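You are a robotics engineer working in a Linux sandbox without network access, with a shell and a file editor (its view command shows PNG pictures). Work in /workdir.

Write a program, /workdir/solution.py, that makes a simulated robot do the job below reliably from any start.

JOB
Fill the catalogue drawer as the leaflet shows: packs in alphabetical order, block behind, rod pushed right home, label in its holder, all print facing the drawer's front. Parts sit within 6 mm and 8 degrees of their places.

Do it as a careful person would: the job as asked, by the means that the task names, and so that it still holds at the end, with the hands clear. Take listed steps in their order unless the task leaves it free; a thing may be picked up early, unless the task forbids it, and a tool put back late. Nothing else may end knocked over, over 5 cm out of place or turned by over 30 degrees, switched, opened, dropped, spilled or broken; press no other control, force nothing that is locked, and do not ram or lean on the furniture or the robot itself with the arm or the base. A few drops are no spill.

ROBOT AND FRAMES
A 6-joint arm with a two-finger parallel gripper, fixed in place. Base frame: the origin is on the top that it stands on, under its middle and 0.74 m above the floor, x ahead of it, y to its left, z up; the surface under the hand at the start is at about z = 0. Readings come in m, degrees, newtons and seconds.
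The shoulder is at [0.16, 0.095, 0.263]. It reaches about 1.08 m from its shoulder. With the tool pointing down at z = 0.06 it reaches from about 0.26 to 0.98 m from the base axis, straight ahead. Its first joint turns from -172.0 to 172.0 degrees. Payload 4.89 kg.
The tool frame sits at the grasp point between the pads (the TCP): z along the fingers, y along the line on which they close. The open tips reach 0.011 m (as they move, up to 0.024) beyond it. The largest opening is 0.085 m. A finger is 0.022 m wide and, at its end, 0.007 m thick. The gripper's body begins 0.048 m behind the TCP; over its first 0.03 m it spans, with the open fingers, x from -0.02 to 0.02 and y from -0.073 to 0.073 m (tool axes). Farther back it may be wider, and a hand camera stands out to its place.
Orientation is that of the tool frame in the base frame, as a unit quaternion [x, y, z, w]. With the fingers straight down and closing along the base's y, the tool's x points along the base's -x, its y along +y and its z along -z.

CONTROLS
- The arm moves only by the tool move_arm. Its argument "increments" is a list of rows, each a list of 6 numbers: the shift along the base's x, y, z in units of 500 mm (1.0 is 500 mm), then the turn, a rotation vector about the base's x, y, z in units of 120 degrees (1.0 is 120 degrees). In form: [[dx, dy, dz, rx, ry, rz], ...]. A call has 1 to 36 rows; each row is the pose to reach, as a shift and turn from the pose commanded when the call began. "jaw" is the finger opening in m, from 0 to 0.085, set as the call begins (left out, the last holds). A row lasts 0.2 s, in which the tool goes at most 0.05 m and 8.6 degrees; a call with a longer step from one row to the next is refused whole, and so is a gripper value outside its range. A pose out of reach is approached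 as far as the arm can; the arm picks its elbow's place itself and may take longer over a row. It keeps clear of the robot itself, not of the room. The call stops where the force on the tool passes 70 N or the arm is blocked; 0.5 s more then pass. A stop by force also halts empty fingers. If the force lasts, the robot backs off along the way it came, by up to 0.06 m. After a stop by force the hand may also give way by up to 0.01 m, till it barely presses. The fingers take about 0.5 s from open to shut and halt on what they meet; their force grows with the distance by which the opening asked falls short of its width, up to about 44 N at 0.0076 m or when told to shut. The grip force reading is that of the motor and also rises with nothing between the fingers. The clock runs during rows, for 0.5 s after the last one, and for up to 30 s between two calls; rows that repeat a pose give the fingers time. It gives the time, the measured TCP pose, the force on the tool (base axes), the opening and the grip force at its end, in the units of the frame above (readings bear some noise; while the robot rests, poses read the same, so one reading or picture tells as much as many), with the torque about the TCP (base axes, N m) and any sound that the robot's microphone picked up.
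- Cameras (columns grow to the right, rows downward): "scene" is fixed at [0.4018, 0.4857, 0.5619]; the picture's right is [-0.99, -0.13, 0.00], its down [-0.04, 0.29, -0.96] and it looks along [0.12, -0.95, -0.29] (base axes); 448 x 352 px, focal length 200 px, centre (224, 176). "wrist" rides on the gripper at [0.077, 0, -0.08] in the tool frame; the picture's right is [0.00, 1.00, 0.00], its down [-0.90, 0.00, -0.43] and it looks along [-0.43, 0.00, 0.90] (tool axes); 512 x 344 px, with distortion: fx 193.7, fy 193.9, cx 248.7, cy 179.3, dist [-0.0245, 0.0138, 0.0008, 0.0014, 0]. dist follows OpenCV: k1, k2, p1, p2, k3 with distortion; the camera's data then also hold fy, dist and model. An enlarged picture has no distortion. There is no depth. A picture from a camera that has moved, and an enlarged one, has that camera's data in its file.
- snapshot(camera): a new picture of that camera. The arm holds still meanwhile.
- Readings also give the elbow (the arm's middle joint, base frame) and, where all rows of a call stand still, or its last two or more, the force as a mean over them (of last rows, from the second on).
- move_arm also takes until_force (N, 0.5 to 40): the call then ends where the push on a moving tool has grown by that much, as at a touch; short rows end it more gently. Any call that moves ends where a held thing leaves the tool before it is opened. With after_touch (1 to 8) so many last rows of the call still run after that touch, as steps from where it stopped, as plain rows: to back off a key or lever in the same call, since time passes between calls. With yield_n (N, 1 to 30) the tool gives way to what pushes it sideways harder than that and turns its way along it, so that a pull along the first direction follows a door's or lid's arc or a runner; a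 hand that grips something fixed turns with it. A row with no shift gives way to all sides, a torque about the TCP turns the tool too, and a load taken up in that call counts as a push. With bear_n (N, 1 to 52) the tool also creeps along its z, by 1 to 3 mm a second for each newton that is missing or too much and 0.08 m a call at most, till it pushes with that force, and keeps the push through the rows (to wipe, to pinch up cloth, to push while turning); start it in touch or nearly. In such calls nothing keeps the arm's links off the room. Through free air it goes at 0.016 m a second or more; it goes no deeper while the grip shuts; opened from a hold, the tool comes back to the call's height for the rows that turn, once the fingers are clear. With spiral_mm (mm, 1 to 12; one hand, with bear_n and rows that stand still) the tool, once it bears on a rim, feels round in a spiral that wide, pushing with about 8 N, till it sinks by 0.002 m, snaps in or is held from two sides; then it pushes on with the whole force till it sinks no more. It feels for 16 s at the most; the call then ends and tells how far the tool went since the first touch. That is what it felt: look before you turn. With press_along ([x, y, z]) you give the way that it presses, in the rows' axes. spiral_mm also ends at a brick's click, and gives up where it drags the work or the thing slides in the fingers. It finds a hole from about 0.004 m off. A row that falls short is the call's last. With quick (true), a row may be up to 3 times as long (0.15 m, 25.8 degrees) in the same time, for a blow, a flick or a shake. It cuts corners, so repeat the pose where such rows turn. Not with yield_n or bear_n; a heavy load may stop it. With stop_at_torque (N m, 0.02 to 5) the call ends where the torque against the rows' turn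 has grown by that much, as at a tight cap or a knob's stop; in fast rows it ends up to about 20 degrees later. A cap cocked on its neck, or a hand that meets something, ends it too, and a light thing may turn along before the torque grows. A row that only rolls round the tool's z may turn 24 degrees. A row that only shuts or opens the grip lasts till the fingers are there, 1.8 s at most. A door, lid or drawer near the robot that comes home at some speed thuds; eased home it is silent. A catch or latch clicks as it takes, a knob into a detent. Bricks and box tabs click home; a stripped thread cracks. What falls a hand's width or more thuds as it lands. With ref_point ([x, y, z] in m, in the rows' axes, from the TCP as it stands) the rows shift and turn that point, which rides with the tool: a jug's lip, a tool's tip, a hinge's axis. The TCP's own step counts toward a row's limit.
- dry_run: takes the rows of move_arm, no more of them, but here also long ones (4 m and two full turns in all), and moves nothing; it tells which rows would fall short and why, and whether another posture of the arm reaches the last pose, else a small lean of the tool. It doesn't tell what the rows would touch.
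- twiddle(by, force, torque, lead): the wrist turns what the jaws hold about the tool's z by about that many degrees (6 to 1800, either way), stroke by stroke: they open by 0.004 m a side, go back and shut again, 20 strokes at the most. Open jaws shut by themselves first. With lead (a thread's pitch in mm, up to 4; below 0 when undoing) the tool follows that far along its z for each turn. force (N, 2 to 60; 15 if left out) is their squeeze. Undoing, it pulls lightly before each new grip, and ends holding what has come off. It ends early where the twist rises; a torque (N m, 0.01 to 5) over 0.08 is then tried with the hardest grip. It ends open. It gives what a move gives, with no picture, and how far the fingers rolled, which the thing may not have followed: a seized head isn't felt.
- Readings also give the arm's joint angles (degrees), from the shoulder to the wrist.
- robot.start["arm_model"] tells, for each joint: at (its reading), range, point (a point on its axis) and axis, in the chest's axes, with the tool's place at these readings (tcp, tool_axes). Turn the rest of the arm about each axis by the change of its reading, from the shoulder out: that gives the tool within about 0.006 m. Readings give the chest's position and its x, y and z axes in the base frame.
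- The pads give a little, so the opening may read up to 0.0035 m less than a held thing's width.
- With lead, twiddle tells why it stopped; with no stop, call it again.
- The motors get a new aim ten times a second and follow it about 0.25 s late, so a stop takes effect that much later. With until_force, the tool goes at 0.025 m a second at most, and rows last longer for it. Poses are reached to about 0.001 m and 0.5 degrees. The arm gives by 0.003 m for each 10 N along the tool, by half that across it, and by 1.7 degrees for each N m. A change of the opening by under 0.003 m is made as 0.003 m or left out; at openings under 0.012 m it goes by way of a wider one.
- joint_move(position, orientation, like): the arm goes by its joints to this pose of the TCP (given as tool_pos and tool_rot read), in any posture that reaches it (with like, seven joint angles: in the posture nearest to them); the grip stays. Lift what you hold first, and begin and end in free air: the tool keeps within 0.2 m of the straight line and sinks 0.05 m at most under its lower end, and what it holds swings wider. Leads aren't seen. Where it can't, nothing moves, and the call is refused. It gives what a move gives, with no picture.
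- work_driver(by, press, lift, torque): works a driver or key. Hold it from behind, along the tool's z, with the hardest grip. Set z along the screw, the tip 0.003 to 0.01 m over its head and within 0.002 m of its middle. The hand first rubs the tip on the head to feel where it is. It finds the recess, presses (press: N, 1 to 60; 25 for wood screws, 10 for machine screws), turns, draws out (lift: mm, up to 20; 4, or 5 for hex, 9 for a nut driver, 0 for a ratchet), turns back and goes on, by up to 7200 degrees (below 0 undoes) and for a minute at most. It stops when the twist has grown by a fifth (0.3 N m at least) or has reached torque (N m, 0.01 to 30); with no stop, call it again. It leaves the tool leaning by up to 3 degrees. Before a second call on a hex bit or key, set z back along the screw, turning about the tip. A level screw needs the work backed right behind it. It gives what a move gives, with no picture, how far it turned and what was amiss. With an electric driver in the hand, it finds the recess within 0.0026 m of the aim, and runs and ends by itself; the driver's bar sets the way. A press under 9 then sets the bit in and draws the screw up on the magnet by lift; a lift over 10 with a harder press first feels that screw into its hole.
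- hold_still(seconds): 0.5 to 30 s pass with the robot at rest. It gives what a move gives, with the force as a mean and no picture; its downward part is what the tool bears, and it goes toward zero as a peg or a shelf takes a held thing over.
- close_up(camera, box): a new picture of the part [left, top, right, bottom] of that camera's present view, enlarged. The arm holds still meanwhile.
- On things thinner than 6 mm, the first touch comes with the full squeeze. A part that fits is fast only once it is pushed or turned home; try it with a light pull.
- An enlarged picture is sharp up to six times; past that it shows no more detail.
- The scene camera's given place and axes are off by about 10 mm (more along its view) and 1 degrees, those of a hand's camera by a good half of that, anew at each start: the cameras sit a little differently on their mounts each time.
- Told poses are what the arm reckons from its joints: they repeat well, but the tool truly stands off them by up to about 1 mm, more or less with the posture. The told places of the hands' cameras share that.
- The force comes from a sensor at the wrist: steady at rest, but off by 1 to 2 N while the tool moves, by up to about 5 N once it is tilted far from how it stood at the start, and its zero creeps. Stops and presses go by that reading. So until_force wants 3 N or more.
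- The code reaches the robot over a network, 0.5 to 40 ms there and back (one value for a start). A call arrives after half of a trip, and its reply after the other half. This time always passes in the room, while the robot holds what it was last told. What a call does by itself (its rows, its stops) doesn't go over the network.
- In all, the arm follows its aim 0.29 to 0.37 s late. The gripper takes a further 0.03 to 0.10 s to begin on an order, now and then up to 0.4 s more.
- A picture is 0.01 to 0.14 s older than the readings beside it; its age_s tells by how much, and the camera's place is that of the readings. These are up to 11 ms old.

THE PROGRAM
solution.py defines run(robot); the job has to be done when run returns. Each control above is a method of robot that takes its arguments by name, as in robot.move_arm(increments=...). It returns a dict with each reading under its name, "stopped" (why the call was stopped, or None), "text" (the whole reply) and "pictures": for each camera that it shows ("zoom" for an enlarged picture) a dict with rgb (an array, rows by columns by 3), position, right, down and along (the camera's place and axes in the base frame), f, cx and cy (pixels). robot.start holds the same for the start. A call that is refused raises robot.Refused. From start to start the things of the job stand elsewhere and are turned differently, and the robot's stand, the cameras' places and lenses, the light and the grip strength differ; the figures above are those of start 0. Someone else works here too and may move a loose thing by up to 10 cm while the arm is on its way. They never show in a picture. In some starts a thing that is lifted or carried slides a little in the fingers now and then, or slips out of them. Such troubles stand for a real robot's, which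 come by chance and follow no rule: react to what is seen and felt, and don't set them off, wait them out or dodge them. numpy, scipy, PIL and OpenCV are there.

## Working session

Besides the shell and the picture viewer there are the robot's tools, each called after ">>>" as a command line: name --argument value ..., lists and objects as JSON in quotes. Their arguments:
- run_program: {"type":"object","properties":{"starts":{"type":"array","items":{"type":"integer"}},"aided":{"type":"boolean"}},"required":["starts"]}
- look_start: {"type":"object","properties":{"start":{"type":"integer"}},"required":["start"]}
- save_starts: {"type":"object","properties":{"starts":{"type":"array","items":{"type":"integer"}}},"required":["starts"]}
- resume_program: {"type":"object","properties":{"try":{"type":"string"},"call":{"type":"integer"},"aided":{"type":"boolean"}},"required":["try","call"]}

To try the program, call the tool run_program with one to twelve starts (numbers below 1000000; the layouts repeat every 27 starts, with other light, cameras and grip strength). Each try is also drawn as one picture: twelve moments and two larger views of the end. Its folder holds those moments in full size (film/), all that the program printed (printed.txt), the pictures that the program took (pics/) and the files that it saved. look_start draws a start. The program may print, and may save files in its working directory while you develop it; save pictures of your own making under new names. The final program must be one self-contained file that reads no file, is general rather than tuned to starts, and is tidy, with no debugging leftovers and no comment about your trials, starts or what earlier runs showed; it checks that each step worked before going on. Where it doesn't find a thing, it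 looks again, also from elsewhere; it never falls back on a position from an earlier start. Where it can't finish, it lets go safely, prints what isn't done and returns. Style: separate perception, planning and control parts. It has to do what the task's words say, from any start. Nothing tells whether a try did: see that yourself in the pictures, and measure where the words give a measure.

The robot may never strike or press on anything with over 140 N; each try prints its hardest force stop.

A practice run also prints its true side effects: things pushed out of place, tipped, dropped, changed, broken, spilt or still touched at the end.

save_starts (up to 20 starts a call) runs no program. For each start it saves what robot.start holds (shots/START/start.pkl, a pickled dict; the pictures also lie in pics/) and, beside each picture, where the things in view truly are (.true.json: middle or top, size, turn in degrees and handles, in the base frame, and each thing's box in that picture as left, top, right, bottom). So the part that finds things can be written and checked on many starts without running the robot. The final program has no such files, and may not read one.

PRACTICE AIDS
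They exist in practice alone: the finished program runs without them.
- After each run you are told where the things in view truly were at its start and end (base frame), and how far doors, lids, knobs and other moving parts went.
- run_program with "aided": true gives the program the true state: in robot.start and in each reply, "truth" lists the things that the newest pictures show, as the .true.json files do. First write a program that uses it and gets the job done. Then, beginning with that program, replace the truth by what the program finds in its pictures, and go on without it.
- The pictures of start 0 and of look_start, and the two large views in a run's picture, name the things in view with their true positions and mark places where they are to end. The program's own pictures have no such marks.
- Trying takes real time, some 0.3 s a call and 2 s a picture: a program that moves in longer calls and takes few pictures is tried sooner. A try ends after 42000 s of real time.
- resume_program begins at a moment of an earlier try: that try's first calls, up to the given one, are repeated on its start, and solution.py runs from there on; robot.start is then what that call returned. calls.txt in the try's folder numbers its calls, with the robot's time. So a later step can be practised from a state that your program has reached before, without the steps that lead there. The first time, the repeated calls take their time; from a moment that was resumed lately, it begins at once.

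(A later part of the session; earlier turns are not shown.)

```bash
cd /workdir && ls -la . src dev runs && cat src/a_head.py && cat src/b_shapes.py
```

```text
.:
total 40
drwxr-xr-x  8 agent agent 4096 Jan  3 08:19 .
drwxr-xr-x 22 root  root  4096 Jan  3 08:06 ..
drwxr-xr-x  2 agent agent 4096 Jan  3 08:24 dev
drwxr-xr-x  2 agent agent 4096 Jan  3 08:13 pics
drwxr-xr-x 21 agent agent 4096 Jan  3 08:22 runs
drwxr-xr-x 29 agent agent 4096 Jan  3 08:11 shots
-rw-r--r--  1 agent agent 8179 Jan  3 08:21 solution.py
drwxr-xr-x  2 agent agent 4096 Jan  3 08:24 src
drwxr-xr-x  3 agent agent 4096 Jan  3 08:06 start0

dev:
total 52
drwxr-xr-x 2 agent agent 4096 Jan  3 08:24 .
drwxr-xr-x 8 agent agent 4096 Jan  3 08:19 ..
-rw-r--r-- 1 agent agent 2725 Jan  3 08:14 base0.py
-rw-r--r-- 1 agent agent 2726 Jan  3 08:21 collect.py
-rw-r--r-- 1 agent agent 1080 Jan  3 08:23 fing.py
-rw-r--r-- 1 agent agent 1849 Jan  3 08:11 layouts.py
-rw-r--r-- 1 agent agent 2256 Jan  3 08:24 lib.py
-rw-r--r-- 1 agent agent 8051 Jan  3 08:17 measure.py
-rw-r--r-- 1 agent agent  604 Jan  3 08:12 mont.py
-rw-r--r-- 1 agent agent  867 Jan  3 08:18 ortho0.py
-rw-r--r-- 1 agent agent  316 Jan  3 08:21 showdata.py
-rw-r--r-- 1 agent agent 2879 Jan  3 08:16 tri.py

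runs:
total 84
drwxr-xr-x 21 agent agent 4096 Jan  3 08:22 .
drwxr-xr-x  8 agent agent 4096 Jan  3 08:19 ..
drwxr-xr-x  3 agent agent 4096 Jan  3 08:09 002_start0
drwxr-xr-x  4 agent agent 4096 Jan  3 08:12 004_start0
drwxr-xr-x  4 agent agent 4096 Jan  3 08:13 005_start0
drwxr-xr-x  4 agent agent 4096 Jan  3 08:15 006_start0
drwxr-xr-x  4 agent agent 4096 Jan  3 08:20 007_start0
drwxr-xr-x  4 agent agent 4096 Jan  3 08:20 007_start14
drwxr-xr-x  4 agent agent 4096 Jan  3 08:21 008_start0
drwxr-xr-x  4 agent agent 4096 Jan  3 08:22 009_start1
drwxr-xr-x  4 agent agent 4096 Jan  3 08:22 009_start10
drwxr-xr-x  4 agent agent 4096 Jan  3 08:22 009_start12
drwxr-xr-x  4 agent agent 4096 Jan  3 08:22 009_start14
drwxr-xr-x  4 agent agent 4096 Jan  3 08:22 009_start17
drwxr-xr-x  4 agent agent 4096 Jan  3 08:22 009_start2
drwxr-xr-x  4 agent agent 4096 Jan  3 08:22 009_start21
drwxr-xr-x  4 agent agent 4096 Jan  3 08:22 009_start3
drwxr-xr-x  4 agent agent 4096 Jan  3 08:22 009_start4
drwxr-xr-x  4 agent agent 4096 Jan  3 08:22 009_start5
drwxr-xr-x  4 agent agent 4096 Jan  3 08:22 009_start7
drwxr-xr-x  4 agent agent 4096 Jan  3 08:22 009_start8

src:
total 44
drwxr-xr-x 2 agent agent  4096 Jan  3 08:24 .
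drwxr-xr-x 8 agent agent  4096 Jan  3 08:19 ..
-rw-r--r-- 1 agent agent  2598 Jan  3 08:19 a_head.py
-rw-r--r-- 1 agent agent 10919 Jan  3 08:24 b_shapes.py
-rw-r--r-- 1 agent agent 14327 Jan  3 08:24 c_vision.py
-rw-r--r-- 1 agent agent  2855 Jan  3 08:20 kin.py
"""Fill a catalogue drawer: five card packs, the follower block, the rod, the label.

Parts of this file: geometry, shapes, perception, planning, control, the job.
Lengths are in metres and angles in degrees; a pose is a 4 x 4 matrix.
"""
import itertools

import cv2
import numpy as np
from scipy.spatial.transform import Rotation

MM = 0.001
UP = np.array([0.0, 0.0, 1.0])


class Setback(Exception):
    """A step did not work; it may be tried again."""


# ============================================================================
# Geometry
# ============================================================================

def frame(rotation=None, position=(0.0, 0.0, 0.0)):
    pose = np.eye(4)
    if rotation is not None:
        pose[:3, :3] = rotation
    pose[:3, 3] = position
    return pose


def shift(x=0.0, y=0.0, z=0.0):
    return frame(position=(x, y, z))


def turn(axis, degrees):
    i, j = {"x": (1, 2), "y": (2, 0), "z": (0, 1)}[axis]
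    c, s = np.cos(np.radians(degrees)), np.sin(np.radians(degrees))
    pose = np.eye(4)
    pose[i, i], pose[i, j], pose[j, i], pose[j, j] = c, -s, s, c
    return pose


def inverse(pose):
    return frame(pose[:3, :3].T, -pose[:3, :3].T @ pose[:3, 3])


def apply(pose, points):
    return np.asarray(points) @ pose[:3, :3].T + pose[:3, 3]


def from_twist(twist):
    """Pose of a shift (m) and a rotation vector (radians)."""
    return frame(cv2.Rodrigues(np.array(twist[3:], float))[0], twist[:3])


def to_twist(pose):
    return np.r_[pose[:3, 3], Rotation.from_matrix(pose[:3, :3]).as_rotvec()]


def adjoint(pose):
    """Carries a small twist from the pose's own frame to its parent's."""
    rotation = pose[:3, :3]
    lever = np.cross(np.eye(3), pose[:3, 3]) @ rotation
    return np.block([[rotation, lever], [np.zeros((3, 3)), rotation]])


def apart(first, second):
    """Distance and angle between two poses."""
    chord = np.linalg.norm(first[:3, :3] - second[:3, :3]) / np.sqrt(8)
    return np.linalg.norm(first[:3, 3] - second[:3, 3]), 2 * np.degrees(np.arcsin(min(chord, 1.0)))


def blend(first, second, share):
    twist = to_twist(inverse(first) @ second)
    return first @ from_twist(twist * share)


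def bearing(vector):
    return np.degrees(np.arctan2(vector[1], vector[0]))


def wrap(degrees):
    return (degrees + 180.0) % 360.0 - 180.0


def unit(vector):
    return np.asarray(vector) / (np.linalg.norm(vector, axis=-1, keepdims=True) + 1e-12)


def upright(pose):
    """The pose set level on the table."""
    return shift(*pose[:2, 3]) @ turn("z", bearing(pose[:3, 0]))


DOWN = turn("y", 180)


# ============================================================================
# Shapes. Drawn in millimetres: x is the long side, print faces -y, z is up.
# ============================================================================

class Shape:
    """Solid boxes, outline points and coloured surface spots of a rigid thing."""

    def __init__(self, spacing):
        self.spacing = spacing
        self.solids = np.zeros((0, 2, 3))
        self.points, self.tangents = np.zeros((0, 3)), np.zeros((0, 3))
        self.radii, self.glossy = np.zeros(0), np.zeros(0, bool)
        self.spots, self.materials = np.zeros((0, 3)), []

    def line(self, start, end, radii=(0, 0), glossy=False, spacing=None):
        start, end = np.array(start, float), np.array(end, float)
        count = max(1, round(np.linalg.norm(end - start) / (spacing or self.spacing)))
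        share = (np.arange(count) + 0.5) / count
        self.points = np.vstack([self.points, (start + np.outer(share, end - start)) * MM])
        self.tangents = np.vstack([self.tangents, np.tile(unit(end - start), (count, 1))])
        self.radii = np.r_[self.radii, (radii[0] + share * (radii[1] - radii[0])) * MM]
        self.glossy = np.r_[self.glossy, np.full(count, glossy)]

    def path(self, *corners, **style):
        for start, end in zip(corners, corners[1:]):
            self.line(start, end, **style)

    def solid(self, xs, ys, zs):
        self.solids = np.vstack([self.solids, [np.sort(np.array([xs, ys, zs], float)).T * MM]])
        return self

    def box(self, xs, ys, zs, **style):
        self.solid(xs, ys, zs)
        for i, j in itertools.product((0, 1), repeat=2):
            self.line((xs[0], ys[i], zs[j]), (xs[1], ys[i], zs[j]), **style)
            self.line((xs[i], ys[0], zs[j]), (xs[i], ys[1], zs[j]), **style)
            self.line((xs[i], ys[j], zs[0]), (xs[i], ys[j], zs[1]), **style)

    def ring(self, y, z, radius, count=10):
        angles = np.linspace(0, 2 * np.pi, count + 1)
        radius /= np.cos(np.pi / count)
        self.path(*[(radius * np.cos(a), y, z + radius * np.sin(a)) for a in angles], spacing=4 * radius)

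    def barrel(self, start, end, first, last, spacing=None):
        """Both flanks of a round brass piece with these radii at its ends."""
        for side in (-1, 1):
            self.line(start, end, (side * first, side * last), True, spacing)

    def paint(self, material, xs, ys, zs):
        spots = np.array(list(itertools.product(xs, ys, zs))) * MM
        self.spots = np.vstack([self.spots, spots])
        self.materials += [material] * len(spots)

    @property
    def corners(self):
        return np.array(list(itertools.product(*zip(self.solids[:, 0].min(0), self.solids[:, 1].max(0)))))

    @property
    def middle(self):
        return self.corners.mean(0)

    @property
    def radius(self):
        return np.linalg.norm(self.corners[0] - self.middle)


PACK_COLOURS = ("red", "yellow", "green", "blue", "purple")  # A-D, E-H, I-M, N-R, S-Z
PACK_THICKNESS, PACK_HEIGHT, BLOCK_HEIGHT = 24 * MM, 76 * MM, 96 * MM
FLOOR, INNER_FRONT, INNER_BACK, FRONT_HEIGHT = 6 * MM, 18 * MM, 169.3 * MM, 96 * MM
HOLE_HEIGHT, HOLDER_SEAT, HOLDER_MIDDLE = 17 * MM, 65 * MM, -1.85 * MM
ROD_HALF, KNOB_LENGTH, LABEL_HEIGHT = 96.5 * MM, 20 * MM, 32 * MM


def pack_shape(rank):
    """The tab on the front cover steps to the right with the pack's rank in the alphabet."""
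    shape, colour, tab = Shape(4), PACK_COLOURS[rank], -50 + 25 * rank
    shape.box((-62.5, 62.5), (-12, 12), (0, 76))
    shape.solid((tab - 12.4, tab + 12.4), (-12, -9.8), (75, 92))
    for y in (-12, -9.8):
        shape.path((tab - 12.4, y, 76), (tab - 12.4, y, 92), (tab + 12.4, y, 92), (tab + 12.4, y, 76))
    for side in (-1, 1):
        y = side * 10.5
        shape.path((-62.5, y, 0), (-62.5, y, 76), (62.5, y, 76), (62.5, y, 0))
        shape.ring(side * 12, 11, 4, 8)
    for z in (27, 31):
        shape.path((-62.6, -12, z), (62.6, -12, z), (62.6, 12, z), (-62.6, 12, z), (-62.6, -12, z), spacing=8)
    shape.path((-27.7, -12, 38.7), (27.7, -12, 38.7), (27.7, -12, 68.8), (-27.7, -12, 68.8), (-27.7, -12, 38.7))
    shape.paint("cards", range(-56, 57, 14), (-4, 4), [76])
    shape.paint("cards", (-62.5, 62.5), [0], (15, 45, 65))
    shape.paint(colour, (-55, -40, 40, 55), (-12, 12), (15, 42, 55, 68))
    shape.paint(colour, (-24, 24), [12], (43, 50, 57, 64))
    shape.paint("paper", (-24, 24), [-12], (43, 50, 57, 64))
    shape.paint(colour, (tab - 6, tab + 6), [-9.8], (81, 87))
    return shape


def block_shape():
    shape = Shape(4)
    shape.box((-62.5, 62.5), (-12, 12), (0, 52))
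    shape.box((-15.6, 15.6), (-7.6, 7.6), (52, 95.6), glossy=True)
    shape.paint("walnut", (-55, -42, -28, 28, 42, 55), (-5, 5), [52])
    shape.paint("walnut", range(-54, 55, 27), (-12, 12), (20, 42))
    shape.paint("brass", (-9, 0, 9), [0], [96])
    shape.paint("brass", (-8, 8), (-8, 8), (62, 74, 86))
    shape.paint("brass", (-16, 16), [0], (62, 74, 86))
    return shape


def drawer_shape():
    """The origin is at the foot of the front's outer face."""
    shape = Shape(6)
    shape.box((-76, 76), (0, 18), (0, 96), spacing=4)
    shape.box((-65, 65), (169.3, 177.3), (0, 58))
    shape.solid((-66, 66), (17, 170), (0, 5.5))
    shape.path((-65, 18, 5.5), (65, 18, 5.5), (65, 169.3, 5.5), (-65, 169.3, 5.5), (-65, 18, 5.5), spacing=12)
    shape.box((-30, 30), (-5.4, 0), (61, 65))
    for side in (-1, 1):
        shape.box((side * 65, side * 72), (18, 177.3), (0, 58))
        shape.box((side * 30, side * 34), (-5.4, 0), (65, 95), spacing=4)
        shape.box((side * 25, side * 30), (-5.4, -3.7), (65, 94))
    shape.solid((-8, 8), (-22, -12), (40, 56))
    shape.ring(-19, 48, 10, 12)
    shape.ring(-0.2, 17, 7, 12)
    shape.ring(-0.2, 17, 3.15, 8)
    shape.paint("front", range(-66, 67, 12), [9], [96])
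    shape.paint("front", (-64, -48, 48, 64), [0], (25, 50, 75))
    shape.paint("front", (-50, -20, 20, 50), [18], (65, 85))
    shape.paint("oak", (-68.5, 68.5), range(30, 170, 25), [58])
    shape.paint("oak", range(-50, 51, 25), [173.3], [58])
    shape.paint("oak", (-35, 0, 35), (55, 95, 135), [6])
    shape.paint("brass", (-3, 3), [-17], [57.5])
    return shape


def rod_shape():
    """The point is at +x, the knob at -x."""
    shape = Shape(2.5)
    shape.solid((-96.5, -76.5), (-5.5, 5.5), (-5.5, 5.5))
    shape.solid((-76.5, 96.5), (-0.4, 0.4), (-0.4, 0.4))
    shape.barrel((-94.5, 0, 0), (-78.5, 0, 0), 8, 8, 1.2)
    shape.barrel((-75, 0, 0), (90.5, 0, 0), 2.5, 2.5)
    shape.barrel((90.5, 0, 0), (96.5, 0, 0), 2.5, 0.7, 0.7)
    shape.paint("brass", range(-70, 93, 9), [0], [0.5])
    shape.paint("brass", (-92, -87, -82), (-4.5, 0, 4.5), [6])
    return shape


def rest_shape():
    shape = Shape(4)
    shape.box((-70, 70), (-17, 17), (0, 6))
    for end in (-1, 1):
        shape.solid((end * 60, end * 67), (-9, 9), (6, 17.4))
        for side in (-1, 1):
            shape.box((end * 60, end * 67), (side * 3.2, side * 9), (6, 23))
    shape.paint("brown", range(-54, 55, 18), (-11, 11), [6])
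    return shape


def label_shape():
    shape = Shape(2)
    shape.box((-29, 29), (-1, 1), (0, 32))
    shape.paint("cards", range(-24, 25, 8), [0], [32])
    shape.paint("paper", (-26, 26), [-1], (10, 15, 20))
    shape.paint("red", (-20, 0, 20), [-1], [29.5])
    shape.paint("kraft", (-26, 0, 26), [1], (12, 20, 28))
    return shape


def stand_shape():
    shape = Shape(3)
    shape.box((-24, 24), (-16, 16), (0, 5.5))
    for side in (-1, 1):
        shape.box((-24, 24), (side * 1.3, side * 9), (5.5, 12.7))
    shape.paint("brown", (-18, -6, 6, 18), (-12, 12), [5.5])
    shape.paint("brown", (-18, -6, 6, 18), (-6, 6), [12.7])
    return shape


def leaflet_shape():
    """The sheet lies in z = 0; the solid also stands for the easel under it."""
    shape = Shape(12).solid((-210, 210), (-163, 163), (-160, 0))
    shape.path((-210, -163, 0), (210, -163, 0), (210, 163, 0), (-210, 163, 0), (-210, -163, 0))
    shape.paint("paper", range(-200, 201, 50), (-155, -65, 25, 155), [0])
    return shape


def tip_reach(gap):
    """How far the fingertips stand beyond the TCP at this opening."""
    return np.sqrt(0.0571 ** 2 - (gap / 2 - 0.0058) ** 2) - 0.0328


def hand_shape(gap):
    """The gripper in the tool frame, with the edges of its pads."""
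    shape, half, tip = Shape(1.5), gap / 2 / MM + 0.2, tip_reach(gap) / MM
    for side in (-1, 1):
        shape.solid((-11, 11), (side * half, side * (half + 6.7)), (tip - 37.5, tip))
        shape.solid((-8, 8), (side * (half + 6), side * (half + 15)), (tip - 45, tip - 5))
        shape.solid((-20, 20), (side * half, side * (half + 36)), (-75, tip - 38))
        shape.solid((-20, 20), (side * min(half, half / 2 + 4), side * 74), (-90, tip - 55))
        shape.line((-11, side * half, tip - 36), (-11, side * half, tip - 4))
        shape.line((-8, side * half, tip - 0.2), (8, side * half, tip - 0.2), spacing=0.8)
        shape.line((11, side * (half + 1.55), tip - 30), (11, side * (half + 1.55), tip - 4))
        shape.line((11, side * (half + 6.7), tip - 30), (11, side * (half + 6.7), tip - 4))
    return shape.solid((-20, 20), (-30, 30), (-90, -47))


class Thing:
    """A named thing, the ways in which it rests on the table, and where it was last seen."""

    def __init__(self, name, shape, marks, stances=(np.eye(4),)):
        self.name, self.shape, self.marks, self.stances = name, shape, marks, stances
        self.pose = None

    @property
    def middle(self):
        return apply(self.pose, self.shape.middle)


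class World:
    """Everything on the table that the job is about."""

    def __init__(self):
        self.drawer = Thing("drawer", drawer_shape(), ("front", "oak"))
        self.packs = [Thing(f"{colour} pack", pack_shape(rank), (colour,))
                      for rank, colour in enumerate(PACK_COLOURS)]
        self.block = Thing("block", block_shape(), ("walnut",))
        self.rod = Thing("rod", rod_shape(), ("brass",), (shift(z=20 * MM), shift(z=5.3 * MM) @ turn("y", 1.85)))
        self.rest = Thing("rod rest", rest_shape(), ("brown",))
        self.label = Thing("label", label_shape(), ("paper", "kraft"), (shift(z=6 * MM),))
        self.stand = Thing("label stand", stand_shape(), ("brown",))
        self.leaflet = Thing("leaflet", leaflet_shape(), ("paper",), (shift(z=0.133) @ turn("x", 54),))
        self.plinth = Thing("robot stand", Shape(10).solid((-140, 140), (-210, 140), (78, 100)), ())
        self.plinth.shape.solid((-5, 125), (-65, 65), (100, 330))
        self.plinth.pose = np.eye(4)
        self.things = [self.leaflet, *self.packs, self.drawer, self.block, self.rest, self.rod,
                       self.stand, self.label, self.plinth]

    def solids(self, *but):
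        return [(thing.pose, thing.shape.solids) for thing in self.things
                if thing.pose is not None and thing not in but]
```

```bash
cd /workdir && cat src/c_vision.py && cat src/kin.py && cat dev/lib.py
```

```text
# ============================================================================
# Perception
# ============================================================================

# Mean and spread of log brightness, log red/green and log blue/green, against the table's.
MATERIALS = {
#MAT#
}
MATERIAL_INDEX = {name: index for index, name in enumerate(MATERIALS)}
DIRECTIONS = 12


def hidden(points, eye, solids):
    """Which of the points lie behind one of the boxes, seen from the eye."""
    covered = np.zeros(len(points), bool)
    for pose, boxes in solids:
        back = inverse(pose)
        origin = apply(back, eye)
        rate = 1 / (apply(back, points) - origin + 1e-12)[:, None, :]
        near, far = (boxes[:, 0] + 1e-4 - origin) * rate, (boxes[:, 1] - 1e-4 - origin) * rate
        enter, leave = np.minimum(near, far).max(2), np.maximum(near, far).min(2)
        covered |= (np.maximum(enter, 0) < np.minimum(leave, 1)).any(1)
    return covered


class Lens:
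    """The hand camera: its place on the tool, the true offset from that place, its colour cast."""

    def __init__(self, picture, tool):
        self.f, self.centre = picture["f"], np.array([picture["cx"], picture["cy"]])
        self.size = np.array(picture["rgb"].shape[1::-1])
        self.mounts = [inverse(tool) @ self.told_pose(picture)]
        self.offset = np.eye(4)
        self.table_tone = np.zeros(3)

    @staticmethod
    def told_pose(picture):
        axes = np.array([picture["right"], picture["down"], picture["along"]]).T
        return frame(Rotation.from_matrix(axes).as_matrix(), picture["position"])

    @property
    def mount(self):
        return from_twist(np.mean([to_twist(mount) for mount in self.mounts[-12:]], axis=0)) @ self.offset

    def window(self, tool, points, border=0.012):
        """The part of the camera's view that holds these points, as a box for a close-up."""
        local = apply(inverse(tool @ self.mount), points)
        depth = np.maximum(local[:, 2:], 0.02)
        pixels = local[:, :2] / depth * self.f + self.centre
        low = np.clip((pixels - border * self.f / depth).min(0), 0, self.size)
        high = np.clip((pixels + border * self.f / depth).max(0), 0, self.size)
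        half = self.size / 2 * np.clip(((high - low) / self.size).max(), 0.17, 1)
        middle = np.clip((low + high) / 2, half, self.size - half)
        return [int(round(value)) for value in np.r_[middle - half, middle + half]]

    def learn_table(self, shots):
        """The table is the commonest warm colour in view."""
        tones = np.vstack([shot.tone[::4, ::4].reshape(-1, 3) for shot in shots])
        tones = tones[tones[:, 0] > np.percentile(tones[:, 0], 35)]
        warmth = tones[:, 1] - tones[:, 2]
        self.table_tone = np.median(tones[warmth > np.mean(np.percentile(warmth, [4, 90]))], axis=0)


class Shot:
    """One picture of the hand camera, free of distortion, with the hand's state at that time."""

    def __init__(self, picture, lens, tool, gap):
        self.lens, self.told, self.tool = lens, lens.told_pose(picture), tool
        self.hand = hand_shape(gap)
        self.f, self.centre = picture["f"], np.array([picture["cx"], picture["cy"]]) - 0.5
        rgb = np.asarray(picture["rgb"], np.float32)
        self.size = np.array(rgb.shape[1::-1])
        if picture.get("dist") is not None:
            given = np.array([[self.f, 0, self.centre[0]], [0, picture["fy"], self.centre[1]], [0, 0, 1]])
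            square = given.copy()
            square[1, 1] = self.f
            maps = cv2.initUndistortRectifyMap(given, np.array(picture["dist"], float), None, square,
                                               tuple(self.size.tolist()), cv2.CV_32FC1)
            rgb = cv2.remap(rgb, *maps, cv2.INTER_CUBIC, borderMode=cv2.BORDER_REPLICATE).clip(0)
        self.rgb = cv2.GaussianBlur(rgb, (0, 0), 0.6)
        self.tone = self.tone_of(self.rgb)
        self._distances = self._beliefs = None

    @staticmethod
    def tone_of(rgb):
        red, green, blue = np.moveaxis(np.log(rgb + 8), -1, 0)
        return np.stack([(red + green + blue) / 3, red - green, blue - green], axis=-1)

    @property
    def eye(self):
        return self.told @ self.lens.offset

    def project(self, points):
        local = apply(inverse(self.eye), points)
        return local[..., :2] / np.maximum(local[..., 2:], 1e-3) * self.f + self.centre

    def shows(self, points, solids=()):
        pixels = self.project(points)
        inside = np.all((pixels > 3) & (pixels < self.size - 4), axis=1)
        inside[inside] = ~hidden(points[inside], self.eye[:3, 3], [*solids, (self.tool, self.hand.solids)])
        return inside

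    @property
    def distances(self):
        """For each edge direction, how many pixels away the nearest such edge is."""
        if self._distances is None:
            tone = cv2.GaussianBlur(self.tone, (0, 0), 0.7) * np.float32([1, 1.6, 1.3])
            across, down = cv2.Scharr(tone, -1, 1, 0) / 32, cv2.Scharr(tone, -1, 0, 1) / 32
            xx, yy, xy = (across ** 2).sum(2), (down ** 2).sum(2), (across * down).sum(2)
            angle = 0.5 * np.arctan2(cv2.blur(2 * xy, (3, 3)), cv2.blur(xx - yy, (3, 3)))
            strength = np.sqrt(xx + yy)
            grain = cv2.medianBlur(np.clip(strength * 4000, 0, 255).astype(np.uint8), 31) / 4000
            strength = np.minimum(1000 * strength / np.clip(2 * grain, 0.012, 0.035), 30000)
            edges = cv2.Canny((strength * np.cos(angle)).astype(np.int16), (strength * np.sin(angle)).astype(np.int16),
                              1000, 1900, L2gradient=True) > 0
            turns = np.arange(DIRECTIONS) * np.pi / DIRECTIONS
            self._distances = np.array([
                cv2.distanceTransform(np.uint8(~(edges & (np.abs(np.sin(angle - a)) < 0.3))), cv2.DIST_L2, 3)
                for a in turns]).clip(0, 1000)
        return self._distances

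    @property
    def beliefs(self):
        """For each material, how well each pixel's colour agrees with it, from 0 to 1."""
        if self._beliefs is None:
            tone = self.tone - self.lens.table_tone.astype(np.float32)
            odds = np.array([(1 + (((tone - np.float32(mean)) / np.float32(spread)) ** 2).sum(2) / 6) ** -4.5
                             / np.float32(np.prod(spread)) for mean, spread in MATERIALS.values()])
            self._beliefs = np.sqrt(odds / odds.max(0))
        return self._beliefs


class Aspect:
    """What one shot can show of a shape near a given pose."""

    def __init__(self, shot, shape, pose, solids, most=None):
        self.shot = shot
        eye = apply(inverse(pose), shot.eye[:3, 3])
        outward = unit(np.cross(shape.tangents, shape.points - eye))
        points = shape.points + outward * shape.radii[:, None]
        solids = [*solids, (pose, shape.solids)]
        chosen = np.arange(len(points))[::1 + len(points) // (3 * most) if most else 1]
        chosen = chosen[shot.shows(apply(pose, points[chosen]), solids)]
        self.points, self.tangents, self.glossy = points[chosen], shape.tangents[chosen], shape.glossy[chosen]
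        self.weights = np.linalg.norm(np.cross(self.tangents, unit(self.points - eye)), axis=1)
        seen = shot.shows(apply(pose, shape.spots), solids)
        self.spots = shape.spots[seen]
        self.materials = np.array([MATERIAL_INDEX[name] for name in shape.materials], int)[seen]
        self.scale = shot.f / np.linalg.norm(eye - shape.middle)

    def _pixels(self, views, points):
        local = views[:, :3, :3] @ points.T + views[:, :3, 3:]
        return local[:, :2] / np.maximum(local[:, 2:], 1e-3) * self.shot.f + self.shot.centre[:, None]

    def _cells(self, pixels):
        cells = np.clip(pixels + 0.5, 0, self.shot.size[:, None] - 1).astype(int)
        return cells[:, 1], cells[:, 0]

    def tally(self, poses, tolerance):
        """For each pose: the sums of agreement with the picture's edges and with its colours."""
        views = inverse(self.shot.eye) @ poses
        pixels = self._pixels(views, self.points)
        run = self._pixels(views, self.points + MM * self.tangents) - pixels
        direction = np.rint(np.arctan2(run[:, 0], -run[:, 1]) / np.pi * DIRECTIONS).astype(int) % DIRECTIONS
        distance = self.shot.distances[(direction, *self._cells(pixels))]
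        edges = np.maximum(0, 1 - distance / (2 + tolerance * self.scale)) @ self.weights
        colours = self.shot.beliefs[(self.materials, *self._cells(self._pixels(views, self.spots)))].sum(1)
        return np.array([edges, colours])

    def measure(self, pose, reach):
        """For each outline point: the way in pixels to the nearest edge, its weight, its rate per twist."""
        view = inverse(self.shot.eye) @ pose
        local = apply(view, self.points)
        pixels = self._pixels(view[None], self.points)[0].T
        along = unit(self._pixels(view[None], self.points + 0.1 * MM * self.tangents)[0].T - pixels)
        normal = along[:, ::-1] * (1, -1)
        steps = np.arange(-np.ceil(reach) - 1.5, np.ceil(reach) + 1.6, 0.5)
        grid = (pixels[:, None, None] + normal[:, None, None] * steps[:, None, None]
                + along[:, None, None] * np.linspace(-2.4, 2.4, 5)[:, None]).reshape(len(pixels), -1, 2)
        strip = cv2.remap(self.shot.rgb, grid.astype(np.float32), None, cv2.INTER_CUBIC, borderMode=cv2.BORDER_REPLICATE)
        strip = strip.reshape(len(pixels), len(steps), -1, 3).mean(2).clip(0)
        plain = np.linalg.norm(strip[:, 2:] - strip[:, :-2], axis=2) / (strip.mean((1, 2))[:, None] + 40)
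        tone = Shot.tone_of(strip)
        tinted = np.linalg.norm((tone[:, 2:] - tone[:, :-2])[..., 1:], axis=2)
        slope = np.where(self.glossy[:, None], tinted, plain)
        before, here, after = slope[:, :-2], slope[:, 1:-1], slope[:, 2:]
        offsets = steps[2:-2] + np.clip(0.25 * (after - before) / (2 * here - before - after + 1e-9), -0.25, 0.25)
        firmness = here ** 2 / (here ** 2 + 0.04 ** 2 + (0.25 * slope.max(1, keepdims=True)) ** 2)
        merit = ((here >= before) & (here > after)) * firmness * np.exp(-1.5 * (offsets / reach) ** 2)
        rows, best = np.arange(len(pixels)), merit.argmax(1)
        pull = np.c_[normal, -(normal * local[:, :2]).sum(1) / local[:, 2]] * (self.shot.f / local[:, 2:])
        pull = pull @ view[:3, :3]
        return offsets[rows, best], merit[rows, best] * self.weights, np.c_[pull, np.cross(self.points, pull)]


def agreement(aspects, poses, tolerance):
    """From 0 to 1, how well the shape at each pose explains the shots."""
    edges, colours = sum(aspect.tally(poses, tolerance) for aspect in aspects)
    edges = edges / (sum(aspect.weights.sum() for aspect in aspects) + 4)
    spots = sum(len(aspect.spots) for aspect in aspects)
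    return edges * (0.25 + 0.75 * (colours + 0.5) / (spots + 1))


def search(shots, shape, seeds, spans, solids=(), keep=3):
    """Coarse-to-fine search near each (pose, pivot) seed.

    spans tell how far the pose may be off, as a twist about the pivot, a frame on the shape.
    Returns the best (agreement, pose, pivot) of the most promising seeds, best first.
    """
    spans = np.array(spans, float)
    lever = np.r_[1, 1, 1, [shape.radius] * 3]
    first = max((spans * lever).max() / 5, 0.4 * MM)
    counts = np.ceil(spans * lever / first - 1e-9).astype(int)
    grid = np.array(list(itertools.product(*[range(-n, n + 1) for n in counts]))) * spans / np.maximum(counts, 1)
    around = np.array(list(itertools.product(*[(-1, 0, 1) if n else (0,) for n in counts]))) / lever

    def rank(aspects, pose, pivot, twists, tolerance):
        moves = np.tile(np.eye(4), (len(twists), 1, 1))
        moves[:, :3, :3], moves[:, :3, 3] = Rotation.from_rotvec(twists[:, 3:]).as_matrix(), twists[:, :3]
        poses = pose @ pivot @ moves @ inverse(pivot)
        scores = agreement(aspects, poses, tolerance)
        order = np.argsort(-scores)[:14]
        return scores[order[0]], poses[order[0]], twists[order]

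    def aspects_at(pose, most):
        return [Aspect(shot, shape, pose, solids, most) for shot in shots]

    rough = [(*rank(aspects_at(pose, 70), pose, pivot, grid, first), pose, pivot) for pose, pivot in seeds]
    found = []
    for _, best, twists, pose, pivot in sorted(rough, key=lambda entry: -entry[0])[:keep]:
        aspects, step = aspects_at(best, 200), first
        while step * max(aspect.scale for aspect in aspects) > 0.8:
            step /= 2
            twists = np.unique((twists[:, None] + around * step).reshape(-1, 6).round(7), axis=0)
            _, best, twists = rank(aspects, pose, pivot, twists, step)
        found.append((agreement(aspects_at(best, None), best[None], 0)[0], best, pivot))
    return sorted(found, key=lambda entry: -entry[0])


def evidence(shot, shape, pose, solids, reach):
    """Normal equations for a twist of the pose that lays the outline on the shot's edges."""
    aspect = Aspect(shot, shape, pose, solids)
    if not len(aspect.points):
        return np.zeros((6, 6)), np.zeros(6)
    offsets, weights, rates = aspect.measure(pose, reach)
    weighted = rates.T * weights / 0.6 ** 2
    return weighted @ rates, weighted @ offsets


def refine(shots, shape, pose, pivot, spreads, solids=()):
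    """The pose to a fraction of a pixel; spreads bound each part of a twist about the pivot."""
    carry = adjoint(pivot) * np.array(spreads)
    total = np.zeros(6)
    for reach in (3.0, 2.5, 2.0, 1.5, 1.5, 1.2, 1.2):
        parts = [evidence(shot, shape, pose, solids, reach) for shot in shots]
        matrix, vector = sum(part[0] for part in parts), sum(part[1] for part in parts)
        step = np.linalg.solve(carry.T @ matrix @ carry + np.eye(6), carry.T @ vector - total)
        total += step
        pose = pose @ pivot @ from_twist(step * spreads) @ inverse(pivot)
    return pose


def on_table(way, angle):
    return np.array([way, way, 0, 0, 0, np.radians(angle)])


def calibrate_on_fingers(shot):
    """Shifts the camera on its mount till the pads are seen where they are."""
    lens = shot.lens
    seen = search([shot], shot.hand, [(shot.tool, np.eye(4))], [0.022, 0.016, 0.026, 0, 0, 0])[0][1]
    seen = refine([shot], shot.hand, seen, np.eye(4), [0.01] * 3 + [0.005] * 3)
    lens.offset = inverse(shot.told) @ shot.tool @ inverse(seen) @ shot.eye


class Kinematics:
    """Closed-form kinematics of the arm, elbow up; sizes are taken from its model."""

    def __init__(self, start):
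        model = start["arm_model"]
        point = np.array(model["point"]) + start["chest position"]
        tcp = np.array(model["tcp"]) + start["chest position"]
        side = np.array(model["axis"][1])
        in_plane = np.eye(3) - np.outer(side, side)
        self.shoulder = point[0]
        self.upper = np.linalg.norm(in_plane @ (point[3] - point[1]))
        self.fore = np.linalg.norm(in_plane @ (point[4] - point[3]))
        self.offset = side @ (point[5] - point[0])
        self.wrist = abs((tcp - point[5]) @ model["axis"][5])
        self.hand = abs((tcp - point[5]) @ model["axis"][6])
        limits = np.delete(np.array(model["range"]), 2, axis=0)
        self.low = np.maximum(limits[:, 0] + 2.0, [-180, -180, 14, -180, 20, -180])
        self.high = np.minimum(limits[:, 1] - 2.0, [180, 180, 180, 280, 160, 180])

    def joints(self, pose):
        """Joint angles that give this tool pose, or None."""
        centre = pose[:3, 3] - self.hand * pose[:3, 2] - self.shoulder
        radius = np.hypot(centre[0], centre[1])
        if radius < self.offset + 0.04:
            return None
        swing = bearing(centre) - np.degrees(np.arcsin(self.offset / radius))
        m = (turn("z", -swing) @ pose @ DOWN)[:3, :3]
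        pitch = np.arctan2(m[0, 2], m[2, 2])
        out = np.sqrt(radius ** 2 - self.offset ** 2) - self.wrist * np.cos(pitch)
        high = centre[2] + self.wrist * np.sin(pitch)
        cosine = (out ** 2 + high ** 2 - self.upper ** 2 - self.fore ** 2) / (2 * self.upper * self.fore)
        if abs(cosine) >= 1:
            return None
        elbow = np.arccos(cosine)
        lift = np.arctan2(out, high) - np.arctan2(self.fore * np.sin(elbow), self.upper + self.fore * cosine)
        angles = np.degrees([0, lift, elbow, lift + elbow - pitch, np.pi / 2 + np.arcsin(np.clip(m[1, 2], -1, 1)),
                             -np.arctan2(m[1, 0], m[1, 1])])
        angles[0] = swing
        return angles if np.all((angles >= self.low) & (angles <= self.high)) else None

    def chain(self, angles):
        """The tool pose, and the places of the elbow and the three wrist joints."""
        swing, lift, elbow, bend, tilt, roll = angles
        at_elbow = frame(position=self.shoulder) @ turn("z", swing) @ turn("y", lift) @ shift(z=self.upper)
        first = at_elbow @ turn("y", elbow) @ shift(z=self.fore) @ turn("y", -bend)
        second = first @ shift(y=self.offset)
        third = second @ shift(x=self.wrist)
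        tool = third @ turn("x", 90 - tilt) @ turn("z", -roll) @ DOWN @ shift(z=self.hand)
        return tool, np.array([link[:3, 3] for link in (at_elbow, first, second, third)])

    def pose(self, angles):
        return self.chain(angles)[0]
import pickle,glob,re,time,os,json
def source(parts):
    return ''.join(open(f).read() for f in sorted(glob.glob('/workdir/src/[%s]_*.py'%parts)))
src=source(os.environ.get('PARTS','abcd'))
if '#MAT#' in src: src=src.replace('#MAT#','\n'.join(f'"{m}":((0,0,0),(1,1,1)),' for m in 'table red yellow green blue purple cards paper walnut brass front oak brown kraft'.split()))
exec(src)
np.set_printoptions(precision=2,suppress=True,linewidth=200)
NAMES={'drawer':'oak catalogue drawer','block':'follower block','rod':'brass card rod','rod rest':'rod rest','label':'drawer label','label stand':'slotted label stand','leaflet':'catalogue leaflet',**{f'{c} pack':f'{c} card pack' for c in PACK_COLOURS}}
def true_pose(th,TR):
    t=TR.get(NAMES.get(th.name))
    if t is None: return None
    P=shift(*t['centre'][:2])@turn('z',t['yaw'])
    if th.name=='drawer': return P@shift(y=-.0777)
    if th.name=='rod': return P@turn('z',90)@th.stances[t['centre'][2]<.01]
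    return P@th.stances[0]
def load(run):
    d=pickle.load(open(run+'/data.pkl','rb'));TR={}
    for x in d:
        for t in x['truth']: TR[t['name']]=t
    lens=Lens(d[1]['pic'],d[1]['tool']);S=[]
    for x in d[1:]:
        s=Shot(x['pic'],lens,x['tool'],x['gap']);s.tag=x['tag'];S.append(s);lens.mounts.append(inverse(s.tool)@s.told)
    lens.learn_table([s for s in S if s.tag=='sweep'])
    return lens,S,TR
def tw(P): x=to_twist(P);return np.r_[x[:3]*1000,np.degrees(x[3:])]
def draw(shot,items,solids=(),k=1):
    im=cv2.resize(np.clip(shot.rgb,0,255).astype('u1'),None,fx=k,fy=k,interpolation=cv2.INTER_CUBIC)
    for shape,pose in items:
        if pose is None: continue
        a=Aspect(shot,shape,pose,solids)
        for u in (shot.project(apply(pose,a.points))+.5)*k-.5: cv2.circle(im,tuple(np.round(u*16).astype(int)),8,(0,255,0),-1,cv2.LINE_AA,4)
    return im
def save(T,cols,name='/workdir/pics/m.png'):
    h=max(t.shape[0] for t in T);w=max(t.shape[1] for t in T)
    T=[np.pad(t,((0,h-t.shape[0]),(0,w-t.shape[1]),(0,0))) for t in T];T+=[T[0]*0]*(-len(T)%cols)
    cv2.imwrite(name,np.vstack([np.hstack(T[i:i+cols]) for i in range(0,len(T),cols)])[...,::-1])
RUNS=['/workdir/runs/007_start0']+[os.path.dirname(f) for f in sorted(glob.glob('/workdir/runs/009*/data.pkl'))]
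```

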